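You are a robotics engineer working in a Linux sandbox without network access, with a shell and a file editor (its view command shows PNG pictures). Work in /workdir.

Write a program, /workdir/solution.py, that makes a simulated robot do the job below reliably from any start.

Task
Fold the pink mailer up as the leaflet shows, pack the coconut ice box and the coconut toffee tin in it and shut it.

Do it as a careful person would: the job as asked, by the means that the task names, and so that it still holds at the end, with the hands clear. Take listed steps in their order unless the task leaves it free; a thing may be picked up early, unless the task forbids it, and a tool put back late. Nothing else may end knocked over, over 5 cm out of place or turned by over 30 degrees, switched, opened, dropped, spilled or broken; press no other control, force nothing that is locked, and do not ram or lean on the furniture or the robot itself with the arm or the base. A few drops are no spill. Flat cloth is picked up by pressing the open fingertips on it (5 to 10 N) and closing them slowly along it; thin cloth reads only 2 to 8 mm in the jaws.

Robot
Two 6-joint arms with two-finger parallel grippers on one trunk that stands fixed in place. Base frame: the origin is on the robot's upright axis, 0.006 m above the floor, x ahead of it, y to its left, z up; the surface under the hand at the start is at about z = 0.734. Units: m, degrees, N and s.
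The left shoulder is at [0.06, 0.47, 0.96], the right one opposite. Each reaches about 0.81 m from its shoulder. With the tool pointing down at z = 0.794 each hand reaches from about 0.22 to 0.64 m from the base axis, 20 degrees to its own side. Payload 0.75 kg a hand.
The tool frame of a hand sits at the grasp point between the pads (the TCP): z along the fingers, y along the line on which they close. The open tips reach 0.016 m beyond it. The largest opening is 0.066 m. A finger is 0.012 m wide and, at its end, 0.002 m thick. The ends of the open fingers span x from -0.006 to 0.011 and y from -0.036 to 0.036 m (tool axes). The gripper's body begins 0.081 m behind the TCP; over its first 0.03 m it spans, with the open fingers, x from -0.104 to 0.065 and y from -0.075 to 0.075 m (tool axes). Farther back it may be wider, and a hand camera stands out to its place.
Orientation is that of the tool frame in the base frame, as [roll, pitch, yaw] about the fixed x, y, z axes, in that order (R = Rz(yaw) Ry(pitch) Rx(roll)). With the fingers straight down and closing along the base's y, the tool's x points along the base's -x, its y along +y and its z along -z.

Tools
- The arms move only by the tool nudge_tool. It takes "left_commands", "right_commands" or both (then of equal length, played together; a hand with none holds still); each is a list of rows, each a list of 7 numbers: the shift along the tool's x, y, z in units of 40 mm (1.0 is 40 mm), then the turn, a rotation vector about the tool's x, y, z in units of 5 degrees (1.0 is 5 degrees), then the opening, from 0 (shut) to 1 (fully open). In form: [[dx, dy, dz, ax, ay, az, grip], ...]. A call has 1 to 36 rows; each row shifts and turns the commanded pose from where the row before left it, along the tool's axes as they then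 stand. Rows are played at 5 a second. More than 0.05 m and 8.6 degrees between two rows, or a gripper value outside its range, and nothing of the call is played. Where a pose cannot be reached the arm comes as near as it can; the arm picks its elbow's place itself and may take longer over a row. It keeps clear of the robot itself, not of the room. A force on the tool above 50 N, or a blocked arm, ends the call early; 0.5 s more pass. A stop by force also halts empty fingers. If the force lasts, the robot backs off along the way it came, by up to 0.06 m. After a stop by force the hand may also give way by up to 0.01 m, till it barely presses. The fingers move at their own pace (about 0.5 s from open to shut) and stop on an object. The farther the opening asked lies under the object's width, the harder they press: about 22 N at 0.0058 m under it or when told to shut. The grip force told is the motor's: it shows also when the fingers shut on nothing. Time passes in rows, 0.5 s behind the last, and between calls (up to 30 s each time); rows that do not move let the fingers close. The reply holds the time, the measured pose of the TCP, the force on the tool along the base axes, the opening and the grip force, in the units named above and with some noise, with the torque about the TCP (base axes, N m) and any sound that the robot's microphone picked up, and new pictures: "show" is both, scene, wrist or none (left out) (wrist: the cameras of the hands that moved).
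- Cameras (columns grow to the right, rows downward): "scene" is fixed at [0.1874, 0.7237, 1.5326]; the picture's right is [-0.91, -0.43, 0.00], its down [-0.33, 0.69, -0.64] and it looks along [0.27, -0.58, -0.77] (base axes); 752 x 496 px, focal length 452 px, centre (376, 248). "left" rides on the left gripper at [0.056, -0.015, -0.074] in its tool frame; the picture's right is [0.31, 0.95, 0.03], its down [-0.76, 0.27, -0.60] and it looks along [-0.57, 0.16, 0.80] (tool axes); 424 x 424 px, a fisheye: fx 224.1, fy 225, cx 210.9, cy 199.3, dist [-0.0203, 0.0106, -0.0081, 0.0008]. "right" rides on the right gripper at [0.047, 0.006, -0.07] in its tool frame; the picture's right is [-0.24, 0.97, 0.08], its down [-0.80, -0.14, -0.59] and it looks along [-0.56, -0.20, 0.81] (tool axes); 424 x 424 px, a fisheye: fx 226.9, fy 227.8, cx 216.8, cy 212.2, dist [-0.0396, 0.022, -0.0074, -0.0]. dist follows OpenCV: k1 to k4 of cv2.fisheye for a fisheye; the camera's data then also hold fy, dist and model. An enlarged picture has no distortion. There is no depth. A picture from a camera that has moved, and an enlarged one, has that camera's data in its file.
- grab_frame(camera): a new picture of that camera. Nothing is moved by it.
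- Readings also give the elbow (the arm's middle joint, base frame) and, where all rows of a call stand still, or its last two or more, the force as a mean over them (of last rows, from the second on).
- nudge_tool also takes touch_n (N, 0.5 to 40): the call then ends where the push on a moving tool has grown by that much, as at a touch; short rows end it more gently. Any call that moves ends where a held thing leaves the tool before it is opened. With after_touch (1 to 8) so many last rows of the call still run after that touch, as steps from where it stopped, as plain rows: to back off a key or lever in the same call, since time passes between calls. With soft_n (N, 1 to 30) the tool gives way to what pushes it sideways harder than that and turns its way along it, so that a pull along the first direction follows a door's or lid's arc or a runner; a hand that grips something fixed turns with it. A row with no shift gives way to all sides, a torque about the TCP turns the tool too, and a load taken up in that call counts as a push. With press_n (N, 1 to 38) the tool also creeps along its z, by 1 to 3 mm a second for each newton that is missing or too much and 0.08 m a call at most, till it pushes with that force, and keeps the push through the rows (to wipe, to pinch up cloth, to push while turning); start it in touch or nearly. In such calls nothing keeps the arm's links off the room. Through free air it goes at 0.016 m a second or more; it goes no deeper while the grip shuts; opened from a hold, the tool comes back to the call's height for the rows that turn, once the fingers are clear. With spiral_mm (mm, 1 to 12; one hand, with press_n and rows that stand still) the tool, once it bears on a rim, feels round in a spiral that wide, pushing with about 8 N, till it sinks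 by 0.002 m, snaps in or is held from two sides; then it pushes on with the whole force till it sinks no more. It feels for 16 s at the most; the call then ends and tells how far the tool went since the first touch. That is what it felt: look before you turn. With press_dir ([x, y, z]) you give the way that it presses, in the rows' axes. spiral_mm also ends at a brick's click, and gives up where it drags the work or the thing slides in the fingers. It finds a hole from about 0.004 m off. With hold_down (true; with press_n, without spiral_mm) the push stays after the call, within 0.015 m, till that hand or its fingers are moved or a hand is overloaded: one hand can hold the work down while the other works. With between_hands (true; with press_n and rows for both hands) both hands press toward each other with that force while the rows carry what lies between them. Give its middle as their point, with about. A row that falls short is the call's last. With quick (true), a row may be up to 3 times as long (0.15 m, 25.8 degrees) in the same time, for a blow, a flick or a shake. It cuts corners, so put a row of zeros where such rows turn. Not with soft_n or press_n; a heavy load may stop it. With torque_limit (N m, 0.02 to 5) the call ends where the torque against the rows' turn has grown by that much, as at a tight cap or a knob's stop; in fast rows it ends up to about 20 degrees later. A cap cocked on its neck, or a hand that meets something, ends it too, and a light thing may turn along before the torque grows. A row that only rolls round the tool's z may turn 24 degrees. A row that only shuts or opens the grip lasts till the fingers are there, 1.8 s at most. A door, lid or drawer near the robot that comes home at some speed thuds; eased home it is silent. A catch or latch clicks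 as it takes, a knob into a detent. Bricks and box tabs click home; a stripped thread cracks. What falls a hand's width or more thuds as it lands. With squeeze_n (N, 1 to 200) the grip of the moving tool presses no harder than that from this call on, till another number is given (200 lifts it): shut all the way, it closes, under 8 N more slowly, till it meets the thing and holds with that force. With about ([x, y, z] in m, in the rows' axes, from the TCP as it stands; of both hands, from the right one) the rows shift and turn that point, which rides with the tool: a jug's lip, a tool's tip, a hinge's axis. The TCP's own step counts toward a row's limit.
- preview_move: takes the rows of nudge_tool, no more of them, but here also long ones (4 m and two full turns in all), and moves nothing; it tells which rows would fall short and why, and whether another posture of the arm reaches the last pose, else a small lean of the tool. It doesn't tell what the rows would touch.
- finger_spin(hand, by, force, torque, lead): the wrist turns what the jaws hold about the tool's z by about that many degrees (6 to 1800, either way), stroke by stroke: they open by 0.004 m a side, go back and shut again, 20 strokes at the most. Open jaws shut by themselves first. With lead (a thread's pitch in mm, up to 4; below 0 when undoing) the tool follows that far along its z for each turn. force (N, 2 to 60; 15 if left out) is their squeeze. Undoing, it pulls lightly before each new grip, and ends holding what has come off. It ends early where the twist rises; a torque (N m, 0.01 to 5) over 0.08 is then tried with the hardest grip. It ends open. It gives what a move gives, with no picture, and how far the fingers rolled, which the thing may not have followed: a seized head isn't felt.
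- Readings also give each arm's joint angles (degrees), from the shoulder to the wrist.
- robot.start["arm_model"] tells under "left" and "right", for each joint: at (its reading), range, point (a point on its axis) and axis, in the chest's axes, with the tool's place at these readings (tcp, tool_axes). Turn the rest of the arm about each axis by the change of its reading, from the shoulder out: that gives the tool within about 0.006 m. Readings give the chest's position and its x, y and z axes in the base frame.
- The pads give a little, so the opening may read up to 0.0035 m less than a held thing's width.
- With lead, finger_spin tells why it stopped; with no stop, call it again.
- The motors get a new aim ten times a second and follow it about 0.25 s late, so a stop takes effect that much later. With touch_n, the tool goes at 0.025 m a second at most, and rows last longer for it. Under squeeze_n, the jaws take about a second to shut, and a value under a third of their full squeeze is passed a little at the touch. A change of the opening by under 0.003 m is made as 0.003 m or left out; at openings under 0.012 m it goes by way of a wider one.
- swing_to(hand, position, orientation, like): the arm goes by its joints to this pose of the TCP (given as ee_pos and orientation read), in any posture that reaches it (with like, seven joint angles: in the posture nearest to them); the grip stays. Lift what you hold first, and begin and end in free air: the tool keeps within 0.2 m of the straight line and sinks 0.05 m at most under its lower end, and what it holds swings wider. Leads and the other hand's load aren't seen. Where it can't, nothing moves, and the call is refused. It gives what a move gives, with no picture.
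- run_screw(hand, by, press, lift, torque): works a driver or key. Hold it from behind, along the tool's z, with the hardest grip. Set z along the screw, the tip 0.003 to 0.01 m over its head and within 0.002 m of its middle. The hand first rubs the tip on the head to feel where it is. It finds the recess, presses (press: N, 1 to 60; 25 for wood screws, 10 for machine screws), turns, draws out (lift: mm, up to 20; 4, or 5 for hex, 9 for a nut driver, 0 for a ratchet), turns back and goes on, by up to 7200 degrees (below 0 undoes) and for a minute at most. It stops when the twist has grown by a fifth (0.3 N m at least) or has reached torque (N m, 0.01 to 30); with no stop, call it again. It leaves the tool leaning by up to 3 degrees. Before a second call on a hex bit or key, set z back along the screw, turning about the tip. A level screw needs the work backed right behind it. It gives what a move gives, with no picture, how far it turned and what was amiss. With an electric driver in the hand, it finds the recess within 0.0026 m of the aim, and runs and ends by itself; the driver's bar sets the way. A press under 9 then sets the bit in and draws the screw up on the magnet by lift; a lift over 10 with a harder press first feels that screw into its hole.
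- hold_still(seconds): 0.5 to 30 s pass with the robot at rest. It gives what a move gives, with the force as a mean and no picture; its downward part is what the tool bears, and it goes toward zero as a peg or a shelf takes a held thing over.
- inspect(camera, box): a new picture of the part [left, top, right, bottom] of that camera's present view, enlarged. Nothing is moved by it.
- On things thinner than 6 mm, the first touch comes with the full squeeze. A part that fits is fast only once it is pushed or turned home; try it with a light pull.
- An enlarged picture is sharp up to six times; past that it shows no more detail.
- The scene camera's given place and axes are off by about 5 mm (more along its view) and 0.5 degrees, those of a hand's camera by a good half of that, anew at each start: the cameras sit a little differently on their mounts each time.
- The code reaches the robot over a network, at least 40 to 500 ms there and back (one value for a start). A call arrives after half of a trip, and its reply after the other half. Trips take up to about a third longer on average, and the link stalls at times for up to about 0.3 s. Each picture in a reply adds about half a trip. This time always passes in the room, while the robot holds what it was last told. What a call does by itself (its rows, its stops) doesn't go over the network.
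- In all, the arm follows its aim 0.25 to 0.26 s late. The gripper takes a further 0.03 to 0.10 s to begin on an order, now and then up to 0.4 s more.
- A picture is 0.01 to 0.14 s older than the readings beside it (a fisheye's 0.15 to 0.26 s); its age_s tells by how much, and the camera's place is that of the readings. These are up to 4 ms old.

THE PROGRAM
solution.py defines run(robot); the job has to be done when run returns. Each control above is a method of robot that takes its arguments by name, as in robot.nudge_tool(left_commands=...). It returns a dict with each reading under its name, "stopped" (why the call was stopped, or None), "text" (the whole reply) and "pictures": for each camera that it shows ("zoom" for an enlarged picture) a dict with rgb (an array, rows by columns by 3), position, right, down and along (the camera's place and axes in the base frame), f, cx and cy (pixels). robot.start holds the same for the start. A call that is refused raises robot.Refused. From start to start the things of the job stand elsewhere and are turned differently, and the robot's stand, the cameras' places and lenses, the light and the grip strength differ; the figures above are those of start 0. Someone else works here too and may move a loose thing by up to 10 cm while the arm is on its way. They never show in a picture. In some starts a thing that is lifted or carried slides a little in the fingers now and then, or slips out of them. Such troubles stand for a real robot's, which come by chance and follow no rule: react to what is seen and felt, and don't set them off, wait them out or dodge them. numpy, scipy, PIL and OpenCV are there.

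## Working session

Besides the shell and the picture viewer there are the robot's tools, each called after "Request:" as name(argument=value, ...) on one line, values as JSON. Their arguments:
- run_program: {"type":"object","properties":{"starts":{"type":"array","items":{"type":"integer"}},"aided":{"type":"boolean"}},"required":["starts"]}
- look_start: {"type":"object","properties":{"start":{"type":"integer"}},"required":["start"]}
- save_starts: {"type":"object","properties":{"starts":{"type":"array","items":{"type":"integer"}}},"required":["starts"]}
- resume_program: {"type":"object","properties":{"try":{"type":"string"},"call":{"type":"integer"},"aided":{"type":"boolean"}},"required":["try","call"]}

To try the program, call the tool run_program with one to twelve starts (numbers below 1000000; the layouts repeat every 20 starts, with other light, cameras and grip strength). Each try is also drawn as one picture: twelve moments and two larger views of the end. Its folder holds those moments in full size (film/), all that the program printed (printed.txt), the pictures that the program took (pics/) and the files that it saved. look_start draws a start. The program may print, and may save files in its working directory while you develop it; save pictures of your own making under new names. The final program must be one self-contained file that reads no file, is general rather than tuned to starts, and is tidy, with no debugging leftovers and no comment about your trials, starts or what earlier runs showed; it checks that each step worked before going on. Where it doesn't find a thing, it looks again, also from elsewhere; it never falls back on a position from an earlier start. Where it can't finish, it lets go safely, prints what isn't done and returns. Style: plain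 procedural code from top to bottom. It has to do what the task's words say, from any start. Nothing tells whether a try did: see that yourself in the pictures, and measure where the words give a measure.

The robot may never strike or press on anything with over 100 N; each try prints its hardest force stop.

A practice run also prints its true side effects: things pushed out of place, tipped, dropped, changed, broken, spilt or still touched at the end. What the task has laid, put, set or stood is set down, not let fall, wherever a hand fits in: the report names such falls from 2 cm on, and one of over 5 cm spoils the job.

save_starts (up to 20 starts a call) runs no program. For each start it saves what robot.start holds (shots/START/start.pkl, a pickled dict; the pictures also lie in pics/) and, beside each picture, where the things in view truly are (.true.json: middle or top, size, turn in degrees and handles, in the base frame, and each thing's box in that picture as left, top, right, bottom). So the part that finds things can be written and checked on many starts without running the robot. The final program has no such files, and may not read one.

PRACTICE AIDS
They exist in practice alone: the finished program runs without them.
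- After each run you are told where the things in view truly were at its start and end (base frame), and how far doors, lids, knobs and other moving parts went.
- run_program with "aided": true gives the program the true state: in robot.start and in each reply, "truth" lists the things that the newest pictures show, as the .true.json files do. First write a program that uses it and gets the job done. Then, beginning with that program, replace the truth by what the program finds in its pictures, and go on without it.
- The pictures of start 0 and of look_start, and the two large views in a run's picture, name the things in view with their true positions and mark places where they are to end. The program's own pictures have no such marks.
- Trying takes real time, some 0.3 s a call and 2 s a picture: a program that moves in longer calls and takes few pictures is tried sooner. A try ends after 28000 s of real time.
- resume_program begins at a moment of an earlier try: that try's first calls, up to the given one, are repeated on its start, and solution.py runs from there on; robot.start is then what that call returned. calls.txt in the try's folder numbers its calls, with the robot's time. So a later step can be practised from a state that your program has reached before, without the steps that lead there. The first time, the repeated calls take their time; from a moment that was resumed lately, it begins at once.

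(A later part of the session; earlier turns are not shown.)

```bash
cd /workdir; cat src/50_moves.py src/55_look.py src/65_pack.py
```

```text
# ---------------------------------------------------------------- moves in the mailer's frame

def at(point, axes, gap=0.0, finger=0):
    """A waypoint: the tips' middle, or the inner edge of one fingertip (+1, -1), at a point of the mailer."""
    return pose(np.asarray(point, float) - axes @ (3, finger * gap / 2, TIP), axes), gap


def shifted(waypoint, u=0.0, v=0.0, z=0.0):
    return pose((u, v, z)) @ waypoint[0], waypoint[1]


def opened(waypoint, gap):
    return waypoint[0], gap


def on(panel, point, folds):
    return apply(panel_poses(folds)[panel], point)


def carried(waypoint, panel, folds):
    """A waypoint on the flat blank, taken along by a panel."""
    return panel_poses(folds)[panel] @ waypoint[0], waypoint[1]


def sided(side, waypoint):
    """A waypoint on the mailer's left, mirrored if it is meant for the right."""
    flip = np.diag([1, SIDES[side], 1, 1])
    return flip @ waypoint[0] @ flip, waypoint[1]


def ended(end, waypoint):
    """A waypoint at the mailer's back, mirrored if it is meant for the front."""
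    return np.diag([ENDS[end], 1, 1, 1]) @ waypoint[0] @ np.diag([1, ENDS[end], 1, 1]), waypoint[1]


def here(hand):
    """The waypoint that the hand was last sent to."""
    return inv(world['mailer']) @ forward(arms[hand], arms[hand]['q'])[0], arms[hand]['gap']


def distance_to(goal):
    """How far the mailer is from a pose; a degree counts as 3 mm."""
    return norm(twist(world['mailer'], goal) * (1, 1, 1, 3, 3, 3))


def missed(hand, waypoint):
    """How far the fingertips are from a waypoint."""
    return apply(inv(world['mailer']) @ true_tool(hand), (3, 0, TIP)) - apply(waypoint[0], (3, 0, TIP))


def posture(hand, waypoint, flipped=False):
    """Joint angles for a waypoint, with the elbow up and the wrist bent the usual or the other way."""
    arm, goal = arms[hand], world['mailer'] @ waypoint[0]
    tool, _, p = forward(arm, np.zeros(6))
    wrist = apply(goal @ inv(tool), p[4]) - p[1]
    upper, fore = p[2] - p[1], norm(p[4] - p[2])
    span = min(norm(wrist), norm(upper) + fore - 1)
    bend = np.arccos(span / (norm(upper) + fore)) / RAD
    crank = np.arctan2(upper[0], upper[2]) / RAD
    way = np.sign(arm['axis'][0, 2])
    q = np.array([way * np.arctan2(wrist[1], wrist[0]) / RAD, np.arccos(unit(wrist)[2]) / RAD - bend - crank,
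                  2 * bend + crank, 0, 0, 0])
    turn = Rotation.from_matrix(forward(arm, q)[0][:3, :3].T @ goal[:3, :3])
    q[3:] = turn.as_euler('ZYZ', degrees=True) * (way, 1, way)
    if flipped:
        q[3:] = q[3] % 360 - 180, -q[4], q[5] % 360 - 180
    return inverse(arm, goal, q)


def line_path(hand, waypoints, step, turn=6.0, start=None):
    """Rows along straight lines of the fingertips through the waypoints."""
    arm, reach = arms[hand], pose((0, 0, TIP))
    q, gap = start or (arm['q'], arm['gap'])
    last, rows = forward(arm, q)[0] @ reach, []
    for tool, end_gap in waypoints:
        there = world['mailer'] @ tool @ reach
        way = twist(last, there)
        n = int(max(norm(way[:3]) / step, norm(way[3:]) / turn, abs(end_gap - gap) / 22) - 1e-3) + 1
        for k in range(1, n + 1):
            new = inverse(arm, blend(last, there, k / n) @ inv(reach), q)[0]
            parts = int(np.abs(new - q).max() / 11) + 1
            rows += [(q + (new - q) * j / parts, gap + (end_gap - gap) * k / n) for j in range(1, parts + 1)]
            q = new
        last, gap = there, end_gap
    return rows


def bulk(arm, q):
    """Centres of the balls that stand for the hand and the forearm."""
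    tool, _, p = forward(arm, q)
    return np.vstack([apply(tool, HAND_BALLS[:, :3]), p[4] + np.outer((0.2, 0.4), p[2] - p[4])])


def awkwardness(arm, q, obstacles):
    """How near a posture comes to a straight wrist, where the arm loses its way, to the deck or to obstacles."""
    centres = np.array([bulk(arm, q), bulk(arm, q - arm['zero'])])      # the robot shuns its deck by its readings
    space = norm(np.maximum(centres[..., ::2] - DECK, 0), axis=2).min(0)
    if len(obstacles):
        space = np.minimum(space, norm(centres[0, :, None] - obstacles, axis=2).min(1))
    return max(16 - abs(q[4]), 0) + max(12 - (space - [*HAND_BALLS[:, 3], 40, 40]).min(), 0)


def best_posture(hand, waypoints, obstacles=()):
    """The posture for the first waypoint from which the arm follows the others best, and how badly it does."""
    arm, options = arms[hand], []
    for flipped in (False, True):
        first, miss = posture(hand, waypoints[0], flipped)
        q, worst = first, norm(miss) + awkwardness(arm, first, obstacles)
        for waypoint in waypoints[1:]:
            rows = line_path(hand, [waypoint], 30, 15, (q, waypoint[1]))
            q = rows[-1][0]
            worst = max(worst, norm(twist(forward(arm, q)[0], world['mailer'] @ waypoint[0])),
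                        *[awkwardness(arm, row[0], obstacles) for row in rows])
        options.append((worst + 0.002 * np.abs(first - arm['q']).sum() + 0.3 * flipped, first, worst))
    return min(options, key=lambda option: option[0])[1:]


def approach(hand, *waypoints):
    """Swing to the first waypoint; the wrist is turned over well away from the work."""
    arm = arms[hand]
    q = best_posture(hand, waypoints)[0]
    if q[4] * arm['q'][4] < 0 or np.abs(q - arm['q'])[3:].max() > 110:
        swing(hand, np.r_[PARK[:3], arm['q'][3:]])
        swing(hand, np.r_[PARK[:3], q[3:]])
    swing(hand, q)


def move(hand, *waypoints, step=15.0, **options):
    play({hand: line_path(hand, waypoints, step)}, **options)


def go_and_open(hand, waypoint):
    approach(hand, waypoint)
    if arms[hand]['gap'] < JAW:
        play({hand: [(arms[hand]['q'], JAW)] * 2})


def park(hand):
    swing(hand, np.r_[PARK[:3], arms[hand]['q'][3:]])
    swing(hand, PARK)


def withdraw(hand):
    """Let go of whatever the hand touches and take it out of the way."""
    arm = arms[hand]
    arm['hold'] = None
    tool = inv(world['mailer']) @ true_tool(hand)
    if tool[2, 3] < 260:
        free = shifted((tool, JAW), z=3)
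        eased, back = opened(free, min(arm['width'] + 10, JAW)), shifted(free, *(-65 * tool[:3, 2]))
        for waypoint in (eased, free, back, shifted(back, z=np.clip(230 - back[0][2, 3], 0, 130))):
            try:
                move(hand, waypoint, waypoint, step=10, squeeze_n=200)
            except RuntimeError:
                continue
    park(hand)


def pressing(hand, force, gap, rows=4):
    """Rows that build up a force (N, the mailer's axes) on what the fingers touch."""
    arm = arms[hand]
    q = true_joints(arm)
    torque = forward(arm, q)[1][:3].T @ world['mailer'][:3, :3] @ force / RAD / 1000
    return [(q + GIVE * torque * k / rows, gap) for k in range(1, rows + 1)]


# ---------------------------------------------------------------- looking

SPOTS = np.array([(400, 180), (330, 330), (480, 0), (300, 130), (400, -180)])   # where a hand looks; y to its side
VIEWS = np.array([[-20, 0, 110, 45, 30, 70], [-20, 15, 125, 80, 35, 140], [-10, 45, 45, 45, 85, 115],
                  [15, 50, 45, -30, 85, 95], [15, 40, 45, -40, 100, -45], [15, 5, 120, -60, 30, -90],
                  [-15, 50, 40, 40, 90, -125], [-15, 20, 105, 50, 85, -20]], float)
FROM_ABOVE = at((-60, 135, 180), lean(135, 27, 45), JAW)
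FROM_FRONT = at((-70, 60, 195), lean(170, 27, 80), JAW)
FROM_SIDE = at((-50, 135, 165), lean(145, 44, 55), JAW)


def spots(hand):
    return [np.array([x, y * SIDES[hand], world['mailer'][2, 3]]) for x, y in SPOTS]


def survey(hand, point):
    """A picture from high above a point of the table."""
    away = arms[hand]['point'][0] - point
    toward = np.arctan2(away[1], away[0]) / RAD
    axes = lean(toward, np.clip((norm(away[:2]) - 370) / 9, 0, 38), toward - 90)
    view = inv(world['mailer']) @ pose(point + 270 * axes[:, 2] / axes[2, 2], axes), JAW
    go_and_open(hand, view)
    return hand_picture(hand)


def solve_calibration():
    """Joint zeros and camera mounts that make all views agree on where the blank lies; gives what is left over."""
    spread = np.array([1.3, 0.5, 0.6, 3.2, 1.2, 3, 2, 2, 3.5, 0.25, 0.25, 0.25])

    def misfit(x):
        out = []
        for k, arm in enumerate(arms.values()):
            y = x[12 * k:12 * k + 12]
            out.append(y / spread)
            for view in arm['views']:
                camera = forward(arm, view['read'] + y[:6])[0] @ arm['camera'] @ offset(y[6:12])
                out.append(view['weight'] @ twist(np.eye(4), inv(camera) @ level_pose(x[24:]) @ inv(view['blank'])))
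        return np.hstack(out)

    x = np.hstack([np.r_[arm['zero'], arm['mount']] for arm in arms.values()]
                  + [world['mailer'][:3, 3], heading(world['mailer'])])
    fit = least_squares(misfit, x, method='lm', xtol=1e-5, ftol=1e-4)
    for k, arm in enumerate(arms.values()):
        set_calibration(arm, fit.x[12 * k:12 * k + 12])
    world['mailer'] = level_pose(fit.x[24:])
    return fit.fun.std()


def set_calibration(arm, values):
    arm.update(q=arm['q'] + values[:6] - arm['zero'], zero=values[:6], mount=values[6:])


def add_view(hand, picture, guess, reach, turns):
    """Add a view of the flat blank to the calibration, if the blank is found in it."""
    arm = arms[hand]
    blank = search_mailer(picture, guess, {}, reach, turns)
    blank, _, normal_matrix, count, share = fit_mailer(picture, blank, {}, (40, 40, 40, 9, 9, 9), {}, (20, 12, 8, 5, 4))
    if count < 100 or share < 0.6:
        return False
    blank = inv(picture['pose']) @ blank
    turn = blank[:3, :3]
    to_camera = np.block([[turn, skew(blank[:3, 3]) @ turn * RAD], [0 * turn, turn]])
    doubt = to_camera @ inv(normal_matrix) @ to_camera.T + np.diag([0.3, 0.3, 0.3, 0.08, 0.08, 0.08]) ** 2
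    arm['views'].append(dict(read=arm['read'], blank=blank, weight=np.linalg.cholesky(inv(doubt)).T,
                             tints=picture['tints']))
    solve_calibration()
    return True


def find_blank():
    for hand in HANDS:
        for spot in spots(hand):
            if add_view(hand, survey(hand, spot), pose(spot), 250, range(-180, 180, 6)):
                return
        park(hand)
    raise RuntimeError('the flat mailer is not to be seen')


def calibrate():
    """Find the flat mailer, and from many views of it how far each joint is from its reading."""
    for arm in arms.values():
        arm.update(views=[], tints=None)
        set_calibration(arm, np.zeros(12))
    world['mailer'] = pose((0, 0, ROUGH_TABLE))
    find_blank()
    for hand in sorted(HANDS, key=lambda hand: not arms[hand]['views']):
        arm = arms[hand]
        if not arm['views']:
            add_view(hand, survey(hand, world['mailer'][:3, 3]), world['mailer'], 70, range(-15, 16, 5))
        middle = apply(world['mailer'], (60, 0, 0)) - arm['point'][0]
        waist = min(np.arctan2(abs(middle[1]), middle[0]) / RAD, 54)
        for view in VIEWS:
            swing(hand, view + (waist, 0, 0, 0, 0, 0))
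            add_view(hand, hand_picture(hand), world['mailer'], 50, range(-15, 16, 5))
        swing(hand, PARK)
        check(len(arm['views']) >= 6, f'the {hand} camera saw too little of the mailer')
        arm['tints'] = np.median([view['tints'] for view in arm['views']], 0)
    check(solve_calibration() < 1.8, 'the views of the mailer disagree')


def locate(name):
    """Find the tray or a sweet: first where it was last seen, then all over the table."""
    known = [world[thing]['top'] for thing in (name, 'tray') if thing in world]
    for spot in known + spots('right'):
        spot = np.r_[spot[:2], world['mailer'][2, 3] + (TRAY_RIM if name == 'tray' else TRAY_FLOOR + SWEET_HEIGHT)]
        thing = find_thing(survey('right', spot), name, spot, 35, 100, 220)
        if thing and thing['shown'] < 0.85:
            thing = find_thing(survey('right', thing['top']), name, thing['top'], 60)
        if thing:
            world[name] = thing
            return
    raise RuntimeError(f'the {name} is not to be seen')


def look(hand, *loose, view=FROM_ABOVE):
    """Measure where the mailer lies and give its folds; `loose` panels may be far from where they are expected."""
    for attempt in range(5):
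        go_and_open(hand, sided(hand, shifted(view, z=20 * attempt)))
        mailer, folds, count, share = track_mailer(hand_picture(hand), world['mailer'], world['folds'], loose)
        if count > 60 and share > (0.6 if attempt else 0.75):
            moved, world['mailer'] = distance_to(mailer), mailer
            if moved < 45:
                return folds
        else:
            loose = [name for name in list(PANELS)[1:] if OTHER[hand] not in name]
    raise RuntimeError('the mailer does not look as expected')


def glance(hand):
    """Correct the mailer's place by what a hand's camera sees from where it is; tells whether it saw enough."""
    picture, expected, folds = hand_picture(hand), world['mailer'], world['folds']
    fits = [fit_mailer(picture, guess, folds, (6, 6, 0, 0, 0, 3), dict.fromkeys(folds, 5), (20, 14, 9, 6, 4))
            for guess in (expected, search_mailer(picture, expected, folds, 28, range(-12, 13, 3)))]
    mailer, _, _, count, share = max(fits, key=lambda fit: fit[3] * fit[4] - 0.1 * distance_to(fit[0]))
    if count > 25 and share > 0.5:
        world['mailer'] = mailer
    return world['mailer'] is mailer


# ---------------------------------------------------------------- packing

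def packing_route(name, toward, tilt):
    """Waypoints from the grip on a sweet, round the lid's wing, to its place on the mailer's floor."""
    sweet, into_mailer = world[name], inv(world['mailer'])
    top = apply(into_mailer, sweet['top'])
    grip = at(top - (0, 0, 10), lean(toward, tilt, toward - 90))
    s = 1 if name == 'ice box' else -1
    outer_edge = sum(world[each]['width'] for each in SWEETS) / 2 + 7
    slant = 0.7 * outer_edge - 28                   # keeps the outer finger off the side wall
    point = (2, outer_edge - sweet['width'], BOARD) + rot((1, 0, 0), slant) @ (0, sweet['width'] / 2, 9)
    point[1] = s * point[1] - 1.5
    level, slanted = [side_axes(angle, min(abs(tilt), 28)) @ rot_z(0 if tilt > 0 else 180) for angle in (0, -slant * s)]
    clear = np.array([0.6 * top[0], min(top[1], -290), 68])
    return [grip, shifted(grip, z=30), shifted(grip, *0.5 * (clear - top)[:2], 45), at(clear, lean(0, 0, 150)),
            at((-20, -230, 60), level), at((-20, -150, 60), level), at((-20, -150, 110), level),
            at((-20, 12 * s, 110), level), at((0, 18 * s, 80), level), at(point + (0, -s, 14), slanted),
            at(point, slanted)]


def choose_grip(name):
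    """The least awkward way to take a sweet: how awkward, the azimuth that the wrist leans toward, and its tilt."""
    sweet, options = world[name], []
    other = world[SWEETS[1 - SWEETS.index(name)]]
    rim = folded(world['folds'])[:, 0]
    lid = apply(world['mailer'], rim[rim[:, 2] > 70][::2])
    turn = sweet['turn'] - heading(world['mailer'])
    for tilt in (-16, 28, 40):
        placing = best_posture('right', packing_route(name, 0, tilt)[4:])[1]
        for toward in range(0, 360, 30) if name == 'toffee tin' else (turn, turn + 180):
            route = packing_route(name, toward, tilt)
            fingers = apply(world['mailer'] @ route[0][0], [(3, 36, TIP), (3, -36, TIP)])
            space = norm(other['outline'][:, None, :2] - fingers[:, :2], axis=2).min()
            taking = best_posture('right', [shifted(route[0], z=70), *route[:5]], lid)[1]
            options.append((taking + placing + 0.08 * abs(tilt) + 0.5 * max(22 - space, 0), toward, tilt))
    return min(options)


def hover_over(name):
    """Bring the right hand over a sweet and measure the sweet from there; gives the route for packing it."""
    for _ in range(4):
        _, toward, tilt = choose_grip(name)
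        route, expected = packing_route(name, toward, tilt), world[name]
        approach('right', shifted(route[0], z=165), *route[:5])
        move('right', shifted(opened(route[0], JAW), z=70), step=25)
        on_tray = outside('tray', expected['top']) < 0
        near = np.r_[expected['top'][:2], world['mailer'][2, 3] + SWEET_HEIGHT + on_tray * TRAY_FLOOR]
        sweet = find_thing(hand_picture('right'), name, near, 35, 110)
        check(sweet, f'the {name} is no longer where it was')
        world[name], turned = sweet, (sweet['turn'] - expected['turn'] + 90) % 180 - 90
        if norm(sweet['top'] - near) < 20 and abs(turned) < 10:
            return packing_route(name, toward + turned, tilt)
        move('right', shifted(here('right'), z=95), step=25)
    raise RuntimeError(f'the {name} does not stay in place')


def grip_sweet(name, route):
    wide = opened(route[0], min(world[name]['width'] + 12, JAW))
    move('right', shifted(wide, z=22))
    move('right', wide, step=5)
    check(missed('right', wide)[2] < 5, f'a finger landed on the {name}')
    move('right', route[0], route[0], squeeze_n=12)
    move('right', route[1], step=8)
    check(abs(arms['right']['width'] - world[name]['width']) < 7, f'the {name} is not in the jaws')


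def loosen():
    loose = opened(here('right'), arms['right']['width'] + 8)
    move('right', loose, loose, loose)
    return loose


def lower_sweet(name, route):
    """Lower a sweet from above the mailer onto its floor."""
    for attempt in range(3):
        check(glance('right'), 'the mailer is no longer where it was')
        move('right', *route[8:10], step=8)
        if norm(missed('right', route[9])) < 6:
            move('right', route[10], step=3)
            short = missed('right', route[10])[2]
            if short < 8 + 2 * attempt:     # slid toward the back wall, it leaves room for the tuck flap
                move('right', *[shifted(route[10], u=u, z=max(short - 1, 0)) for u in (0, 5)], step=3)
                return
        move('right', route[9], route[8], route[7], step=8)
    raise RuntimeError(f'the {name} does not reach the floor')


def move_sweet(name):
    """Carry a sweet into the mailer; it is taken back if the way is blocked."""
    route = hover_over(name)
    grip_sweet(name, route)
    try:
        for first, last in ((2, 6), (6, 8)):
            move('right', *route[first:last], step=18)
            check(norm(missed('right', route[last - 1])) < 12, f'the {name} met something on its way')
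            check(arms['right']['width'] > 30, f'the {name} slipped out of the jaws')
        lower_sweet(name, route)
    except RuntimeError:
        if arms['right']['width'] > 30:
            nearest = min(range(1, 9), key=lambda k: norm(missed('right', route[k])))
            move('right', *route[nearest:0:-1])
            move('right', route[0], step=4)
            loosen()
        raise
    loose = loosen()
    world[name]['top'] = apply(world['mailer'], loose[0][:3, 3])
    move('right', shifted(loose, v=-0.2 * loose[0][1, 3], z=25), step=8)
    move('right', *[opened(waypoint, loose[1]) for waypoint in route[-3:-5:-1]], step=12)
    move('right', shifted(opened(here('right'), JAW), u=-20, v=-100, z=40), step=25, squeeze_n=200)
```

```bash
cd /workdir; cat src/60_fold.py src/70_shut.py
```

```text
# ---------------------------------------------------------------- moving the mailer

# Where the mailer is brought for each part of the job, so that the arms reach it well: x, y, turn and least x.
FOR_BACK_WALL = (350, 110, -3, 295)
FOR_FRONT_WALL = (425, 100, -19, 395)
FOR_LEFT_EARS = (392, 70, 2, 372)
FOR_RIGHT_EARS = (385, 70, 4, 362)
FOR_SIDES = (385, 60, 3, 350)
FOR_PACKING = (345, 52, 5, 325)
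FOR_SHUTTING = (390, 80, 5, 360)


def mailer_at(x, y, turn):
    return level_pose((x, y, world['mailer'][2, 3], turn))


def outside(name, points):
    """How far points are outside the rectangle round a thing, seen from above."""
    frame = inv(level_pose((*world[name]['top'], world[name]['turn'])))
    return (np.abs(apply(frame, points)) - apply(frame, world[name]['outline']).max(0))[..., :2].max(-1)


def free_place(x, y, turn, least_x):
    """The pose nearest to this one that the mailer can slide to without meeting the tray."""
    rim = folded(world['folds'])[:, 0]
    rim, options = rim[rim[:, 2] < 30], []
    for dx in np.linspace(0, least_x - x, 4):
        for dy in range(0, 137, 8):
            goal = mailer_at(x + dx, y + dy, turn)
            way = [blend(world['mailer'], goal, share) for share in (0.4, 0.7, 1)]
            space = min(outside('tray', apply(m, rim)).min() for m in way)
            options.append((np.hypot(2 * dx, dy) + 30 * max(6 - space, 0), goal))
    return min(options, key=lambda option: option[0])[1]


def route_to(goal, waypoint, parts=4):
    """The way of a hand that holds the mailer at this waypoint and slides it to the goal."""
    return [(inv(world['mailer']) @ blend(world['mailer'], goal, k / parts) @ waypoint[0], waypoint[1])
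            for k in range(1, parts + 1)]


def workable_place(place, hand, waypoints):
    """A free place, as much farther from the robot as it takes for a hand to follow these waypoints there."""
    x, y, turn, least_x = place
    goals = [free_place(x + more, y, turn, least_x + more) for more in (0, 8, 16, 24, 32)]
    return min(goals, key=lambda goal: max(best_posture(hand, [route_to(goal, w)[-1] for w in waypoints])[1], 2))


def carry(goal, *hands):
    parts = int(distance_to(goal) / 8) + 1
    play({hand: [line_path(hand, [waypoint], 40)[-1] for waypoint in route_to(goal, here(hand), parts)]
          for hand in hands})
    world['mailer'] = goal


def slot_grip(way, tilt, aside=0.0, gap=58.0, z=0.0):
    """A corner of each fingertip in one of the floor's two left slots."""
    return at((0, 77.3 - 4 * way + aside, 2.2 + z), lean(90 * way, tilt, 180), gap)


def shift_blank(goal, aside):
    options = [(way, tilt) for tilt in (35, 42) for way in (1, -1)]
    way, tilt = min(options, key=lambda option: round(best_posture(
        'left', [slot_grip(*option, z=50), slot_grip(*option), *route_to(goal, slot_grip(*option))])[1]))
    grip = slot_grip(way, tilt, aside)
    approach('left', shifted(grip, z=50), grip, *route_to(goal, grip))
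    move('left', shifted(grip, z=12))
    move('left', shifted(grip, z=1), step=3)
    rows = pressing('left', (0, 0, -3), grip[1], 2)
    play({'left': rows + [(rows[-1][0], gap) for gap in (52, 46, 40, 29, 29)]})
    move('left', shifted(opened(grip, 29), z=6), step=2)
    if arms['left']['width'] > 32:
        carry(goal, 'left')
    move('left', shifted(opened(grip, 50), z=6), shifted(opened(grip, 50), z=6), shifted(grip, z=50))


# ---------------------------------------------------------------- folding

def pin(z):
    turn = max(5 - heading(world['mailer']), 0)
    return at((0, -140, BOARD + z), lean(turn - 90, 33, turn + 180), 56)


def pin_blank():
    """The right hand presses the right outer wall on the table."""
    approach('right', shifted(pin(90), v=-40), pin(0))
    move('right', pin(16), step=25)
    move('right', pin(0), step=4)
    play({'right': pressing('right', (0, 0, -9), 56)})


def unpin_blank():
    move('right', pin(2), pin(20), step=6)
    move('right', opened(shifted(pin(90), v=-80), JAW), step=25)


def ear_edge(end, angle, depth):
    point = on('left back ear', (82 * ENDS[end], 132.5 - depth, 0), {'left back ear': angle})
    return at(point, lean(90, 15, 90), JAW, 1)


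def ear_grip(end, wall, ear, gap=0.0, v=106):
    flat = at((86, v, BOARD / 2), lean(64, 90, 64), gap)
    return ended(end, carried(flat, 'left back ear', {'back': wall, 'left back ear': ear}))


def lift_ear(end, depth):
    """A fingertip feels for the table, presses on the ear's cut edge and drags it upright."""
    start = ear_edge(end, 0, -7)
    approach('left', shifted(start, v=50, z=80), start, ear_edge(end, 90, 0))
    move('left', shifted(start, z=12), step=25)
    move('left', shifted(start, z=-4), step=3)
    table = missed('left', start)[2]
    move('left', shifted(start, z=table + 0.8), shifted(ear_edge(end, 0, depth), z=table + 0.8), step=3)
    move('left', *[ear_edge(end, angle, depth - angle / 30) for angle in range(10, 91, 10)], step=4)
    move('left', ear_edge(end, 70, -10), ear_edge(end, 45, -25), ear_edge(end, 45, -70), step=20)


def wall_flip(end):
    return [ear_grip(end, wall, np.interp(wall, (0, 40, 90, 125, 152), (55, 40, 0, -18, -41)))
            for wall in range(0, 161, 10)]


def grip_ear(end, wall, ear, *then):
    before = ear_grip(end, wall, ear, 44, 150)
    approach('left', shifted(before, v=50, z=50), before, *then)
    move('left', before, ear_grip(end, wall, ear, 44), ear_grip(end, wall, ear))
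    check(arms['left']['width'] > 1, 'the ear is not in the jaws')


def raise_wall(end, wall, ear):
    """Take the wall by its ear and fold it far enough over for it to spring back upright."""
    over = wall_flip(end)
    rest = over[int(max(wall + 5, 0) // 10):]
    grip_ear(end, wall, ear + 5, *rest[::3])
    move('left', *rest, step=6)
    wait(12)
    move('left', *over[:8:-1], step=6)
    check(arms['left']['width'] > 1, 'the ear slipped out of the jaws')


def release_ear(end):
    out = ear_grip(end, 90, 0, 30, 170)
    move('left', ear_grip(end, 90, 0, 30), out, opened(shifted(out, v=20, z=60), JAW), step=20)


def wall_grip(side, gap=0.0, back=0.0):
    axes = lean(90, 30, 180)
    return sided(side, at((-56.5, 38, 45) - back * axes[:, 2], axes, gap))


def grip_front_wall(side):
    approach(side, shifted(wall_grip(side, 50, 90), v=40 * SIDES[side]), wall_grip(side))
    move(side, wall_grip(side, 50, 35), step=25)
    move(side, wall_grip(side, 50), wall_grip(side), step=10)


def release_front_wall(side):
    move(side, wall_grip(side, 30), wall_grip(side, 30, 40), shifted(wall_grip(side, JAW, 90), v=60 * SIDES[side]),
         step=25)


def ear_push(side, end, angle):
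    """One fingertip on the outside of a standing ear; at the front the other finger backs the wall.

    Where no hand holds the wall, the fingertip rises at first, lest the ear's corner wedge on the card below.
    """
    ear = 'left ' + end + ' ear'
    if end == 'back':
        u = np.interp(angle, (-10, 70, 168), (85, 99, 86))
        return sided(side, at(on(ear, (u, 118, -3), {end: 88, ear: angle}), lean(110, 57, -70)))
    u = np.interp(angle, (-5, 65, 100, 135), (80, 88, 88, 83)) if side == 'left' else 83
    point = on(ear, (-u, 120, 0), {end: 90, ear: angle})
    behind = np.interp(angle, (100, 135), (73, 58.5))
    return sided(side, at(point, lean(90, 55, 0), max(behind + point[0], 0), 1))


def ear_sweep(side, end):
    """The way of a hand that comes round behind an ear and folds it far over."""
    sweep = [ear_push(side, end, angle) for angle in np.linspace(-30, 168 if end == 'back' else 160, 12)]
    start = shifted(sweep[0], u=28 if end == 'back' else -16)
    return [shifted(start, v=70 * SIDES[side], z=30), start, *sweep]


def fold_ear(side, end):
    beside, start, *sweep = ear_sweep(side, end)
    approach(side, beside, *sweep[::4])
    move(side, start, step=25)
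    move(side, *sweep, step=7)
    wait(5)
    short = norm(missed(side, sweep[-1]))
    move(side, *sweep[:7:-1], shifted(sweep[8], u=8 * ENDS[end], v=70 * SIDES[side], z=50), step=12)
    check(short < 14, 'the ear jammed')


def square_back_wall(side):
    """Folding its ears leans the back wall outward; a push behind the lid's wing stands it up again."""
    push, out = sided(side, at((72, 105, 120), lean(110, 57, -70))), 50 * SIDES[side]
    behind = shifted(push, u=88, z=-12)
    approach(side, shifted(push, u=-30, v=out), shifted(behind, v=out), behind, push)
    move(side, shifted(behind, v=out), behind, step=25)
    move(side, push, push, push, push, step=8)
    move(side, shifted(push, u=12), shifted(push, u=12, v=out), shifted(push, u=-50, v=1.4 * out), step=20)


def tilted(side, waypoint, angle):
    """A waypoint taken along as this side of the mailer is tipped up."""
    s = SIDES[side]
    return pose((0, -214 * s, 0), rot((s, 0, 0), angle)) @ pose((0, 214 * s, 0)) @ waypoint[0], waypoint[1]


def side_axes(outward, forward):
    return rot((0, -1, 0), forward) @ lean(90, outward, 90)


def side_edge(side, angle):
    edge = on('left inner', (0, 214.3, 0), {'left outer': angle})
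    return sided(side, at(edge + (0, 1, -np.interp(angle, (65, 90), (26, 19))), side_axes(24, 0)))


def side_push(side, roll, radius, outward, forward):
    """One fingertip on the inner wall, the other finger behind the outer wall."""
    top = min(0.8 * roll, 90)
    point = on('left inner', (0, 153.3 + radius, 0), {'left outer': 90, 'left top': top, 'left inner': roll - top})
    across, up = 86.5 - point[1], 65 - point[2]
    gap = across / cos(outward) if outward > 0 else across * cos(outward) - min(up, 25) * sin(outward)
    return sided(side, at(point, side_axes(outward, forward), gap, -1))


def side_roll(side):
    return [side_push(side, *key) for key in ((115, 50, 10, 28), (135, 54, 0, 28), (148, 57, -8, 27),
                                              (157, 57, -11, 27))]


def side_pinch(side, v, z, outward, gap=0.0):
    return sided(side, at((0, v, z), side_axes(outward, 27), gap))


def raise_side(side, goal):
    """The other hand tips the mailer, so that a finger gets under the walls; they are to be rolled at `goal`."""
    other, s = OTHER[side], SIDES[side]
    rise = [side_edge(side, angle) for angle in (40, 52, 65, 78, 90)]
    later = [route_to(goal, waypoint)[-1] for waypoint in (rise[-1], *side_roll(side))]
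    approach(side, shifted(rise[0], v=60 * s, z=30), *rise, *later)
    move(other, tilted(side, wall_grip(other), 11), step=6)
    move(side, shifted(rise[0], v=35 * s, z=-14), shifted(rise[0], v=22 * s, z=-14))
    play({other: line_path(other, [wall_grip(other)], 3.4), side: line_path(side, rise[:1], 2.6)})
    move(side, *rise[1:], step=8)


def bend_side(side):
    """Push the upright inner wall over until it lies level."""
    move(side, side_push(side, 30, 44, 22, 10), opened(side_push(side, 60, 46, 19, 20), JAW),
         opened(side_push(side, 90, 47, 16, 27), JAW), step=6)


def regain_side(side):
    """Gather a side that has sprung half open: one finger stands it upright, then the other comes down on it."""
    upright = sided(side, at((0, 84, 52), side_axes(36, 14), 60, 1))
    behind = shifted(upright, v=66 * SIDES[side], z=-14)
    approach(side, shifted(behind, z=70), behind, upright, *side_roll(side))
    move(side, behind)
    move(side, upright, side_push(side, 95, 32, 20, 18), step=6)


def roll_side(side):
    """Roll the inner wall over the ears and down, and pinch it against the outer wall."""
    roll = side_roll(side)
    move(side, opened(roll[0], 62), *roll[1:], step=4)
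    wait(6)
    for _ in range(4):
        high = np.clip(missed(side, roll[3])[2], 0, 9)
        move(side, shifted(roll[3], z=high), side_pinch(side, 82, 16 + high, -11), step=4)
        if arms[side]['width'] < 15:
            break
        move(side, roll[3], roll[2], roll[2], roll[3], step=4)      # the tabs stick on the floor: hold it deeper


def catch_tabs(side):
    """Turning jaws draw the inner wall down; they are eased and turned again until its tabs click in."""
    clicks = world['clicks']
    for z, gap, turn in ((22, 15, 6), (36, 12.5, 1.5), (24, 13, 1.5)) * 4:
        if world['clicks'] > clicks or not 6 < arms[side]['width'] < 25:
            break
        upright, slanted = side_pinch(side, 80.5, z, 0), side_pinch(side, 91 - z / 6, z - 7, -18)
        eased = [opened(here(side), arms[side]['width'] + 4), opened(upright, gap), opened(upright, gap)]
        play({side: line_path(side, eased, 15, turn)})
        move(side, upright, upright, slanted, slanted)
    out = side_pinch(side, 82, 24, -6, 35)
    move(side, opened(here(side), 24), out, shifted(out, u=-25, v=-5 * SIDES[side], z=76), step=12)


def seat_side(side):
    top = sided(side, at((0, 78, 67), lean(180, 22, 0)))
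    move(side, shifted(top, u=-25, v=20 * SIDES[side], z=35), shifted(top, z=10))
    move(side, top, step=3)
    play({side: pressing(side, (0, 0, -29), 0, 6)})
    move(side, top, shifted(top, z=20), shifted(top, u=-30, v=100 * SIDES[side], z=60))


# ---------------------------------------------------------------- shutting

def tuck_grip(side, angle, gap=0.0, v=46):
    flat = at((256, v, BOARD / 2), lean(90, 90, 90), gap)
    return sided(side, carried(flat, 'tuck', {'back': 89, 'tuck': angle}))


def crease_tuck(side):
    bend = [tuck_grip(side, angle) for angle in (0, 20, 40, 60, 80, 100, 118)]
    approach(side, tuck_grip(side, 0, 50, 150), *bend)
    move(side, tuck_grip(side, 0, 50, 80), step=25)
    move(side, tuck_grip(side, 0, 50), bend[0], step=10)
    move(side, *bend, step=6)
    move(side, *bend[:3:-1], tuck_grip(side, 62), step=6)
    move(side, tuck_grip(side, 62, 20), tuck_grip(side, 62, 20), tuck_grip(side, 62, 20, 170), step=20)


def wing_grip(side, angle, gap=0.0, v=106):
    """The jaws round the wing; they turn with it as far as the other hand leaves room."""
    point, turn = on('left wing', (180, v, 0), {'back': 89, 'left wing': angle}), min(angle, 65)
    return sided(side, at(point, lean(90 + turn, 72, turn), gap, 1))


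def crease_wing(side, angle):
    """Bend the wing in the jaws at first; merely pushed, it would take the lid along and catch on the side wall."""
    bend = [wing_grip(side, each) for each in np.linspace(angle, 65, 5)]
    push = [wing_grip(side, each, 22) for each in (65, 82, 98, 115)]
    approach(side, opened(wing_grip(side, angle, v=190), 50), *bend, *push)
    move(side, opened(wing_grip(side, angle, v=140), 50), step=25)
    move(side, opened(bend[0], 50), bend[0], step=10)
    move(side, *bend, step=6)
    move(side, *push, *push[::-1], step=5)
    move(side, opened(push[0], 50), opened(wing_grip(side, 60, v=170), 50), step=20)


def wing_push(side, angle):
    """One fingertip on the outside of the wing, the other finger behind the lid."""
    point = on('left wing', (179, 112, 0), {'back': 90, 'left wing': angle})
    behind = np.interp(angle, (118, 145), (78, 58.5))
    return sided(side, at(point, lean(90, 80, 0), max(behind - point[0], 0), -1))


def fold_wing(side):
    """Fold a wing just so far that it springs back square; leaning inward, it would land on a sweet."""
    sweep = [wing_push(side, angle) for angle in np.linspace(-20, 157, 12)]
    start, out = shifted(sweep[0], u=25), 80 * SIDES[side]
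    approach(side, shifted(start, v=out, z=20), *sweep[::4])
    move(side, start, step=25)
    move(side, *sweep[:6], step=7)
    move(side, *sweep[6:], step=7)
    wait(5)
    move(side, *sweep[:5:-1], step=4)      # let back quickly, it would swing out beyond square
    move(side, shifted(sweep[6], u=8, v=out, z=20), step=20)


def wall_top(side, z=67):
    return sided(side, at((0, 81, z), side_axes(38, 0)))


def pin_box(side):
    approach(side, shifted(wall_top(side, 110), v=70 * SIDES[side]), wall_top(side))
    move(side, wall_top(side, 77))
    move(side, wall_top(side, 66), step=3)
    play({side: pressing(side, (0, 0, -10), 0)})


def unpin_box(side):
    move(side, wall_top(side), wall_top(side, 80), shifted(wall_top(side, 120), v=90 * SIDES[side]))


def roof(lid, tuck, reach, forward, slack=0.0):
    """One fingertip on the outside of the tuck flap, the other finger on the back of the lid."""
    point = on('tuck', (229.7 + reach, 0, 0), {'back': 90, 'lid': lid, 'tuck': tuck})
    gap = (reach * sin(tuck) + 1.5 - 1.5 * cos(tuck)) / cos(lid - forward)
    return at(point, lean(180, forward, 0), gap + slack, -1)


def lid_top(lid, forward=25):
    return at(on('lid', (202, 0, 0), {'back': 90, 'lid': lid}), lean(180, forward, 0), JAW, 1)


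def lead_tuck_in(hand, lid):
    """Pinch the tuck flap toward the lid and lead it in behind the front wall."""
    down = [roof(lid, tuck, reach, 0.55 * lid, slack) for tuck, reach, slack in
            ((40, 52, 30), (70, 44, 23), (90, 42, 22), (108, 42, 20), (108, 42, 2))]
    over = [roof(*key) for key in ((10, 109, 41, 5), (20, 112, 40, 10), (30, 116, 39, 16), (40, 121, 38, 22),
                                   (55, 127, 37, 33), (71, 121, 32, 41)) if key[0] > lid]
    approach(hand, shifted(down[0], u=-30, v=110 * SIDES[hand], z=25), *down, *over, lid_top(70), lid_top(91))
    move(hand, shifted(down[0], z=15), step=25)
    move(hand, *down, step=7)
    move(hand, *over[:-1], step=7)
    move(hand, over[-1], step=5)
    check(missed(hand, over[-1])[2] < 8, 'the tuck flap does not go in')


def press_lid(hand, force):
    home = [lid_top(70), lid_top(80), lid_top(91, 20)]
    move(hand, *home, step=5)
    play({hand: pressing(hand, (0, 0, -force), JAW)})
    wait(10)
    short = missed(hand, home[-1])[2]
    move(hand, home[-1], shifted(home[-1], z=15), step=3)
    move(hand, shifted(home[-1], z=70), shifted(home[-1], v=150 * SIDES[hand], z=90), step=25)
    check(short < 1.5, 'the lid does not go home')
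```

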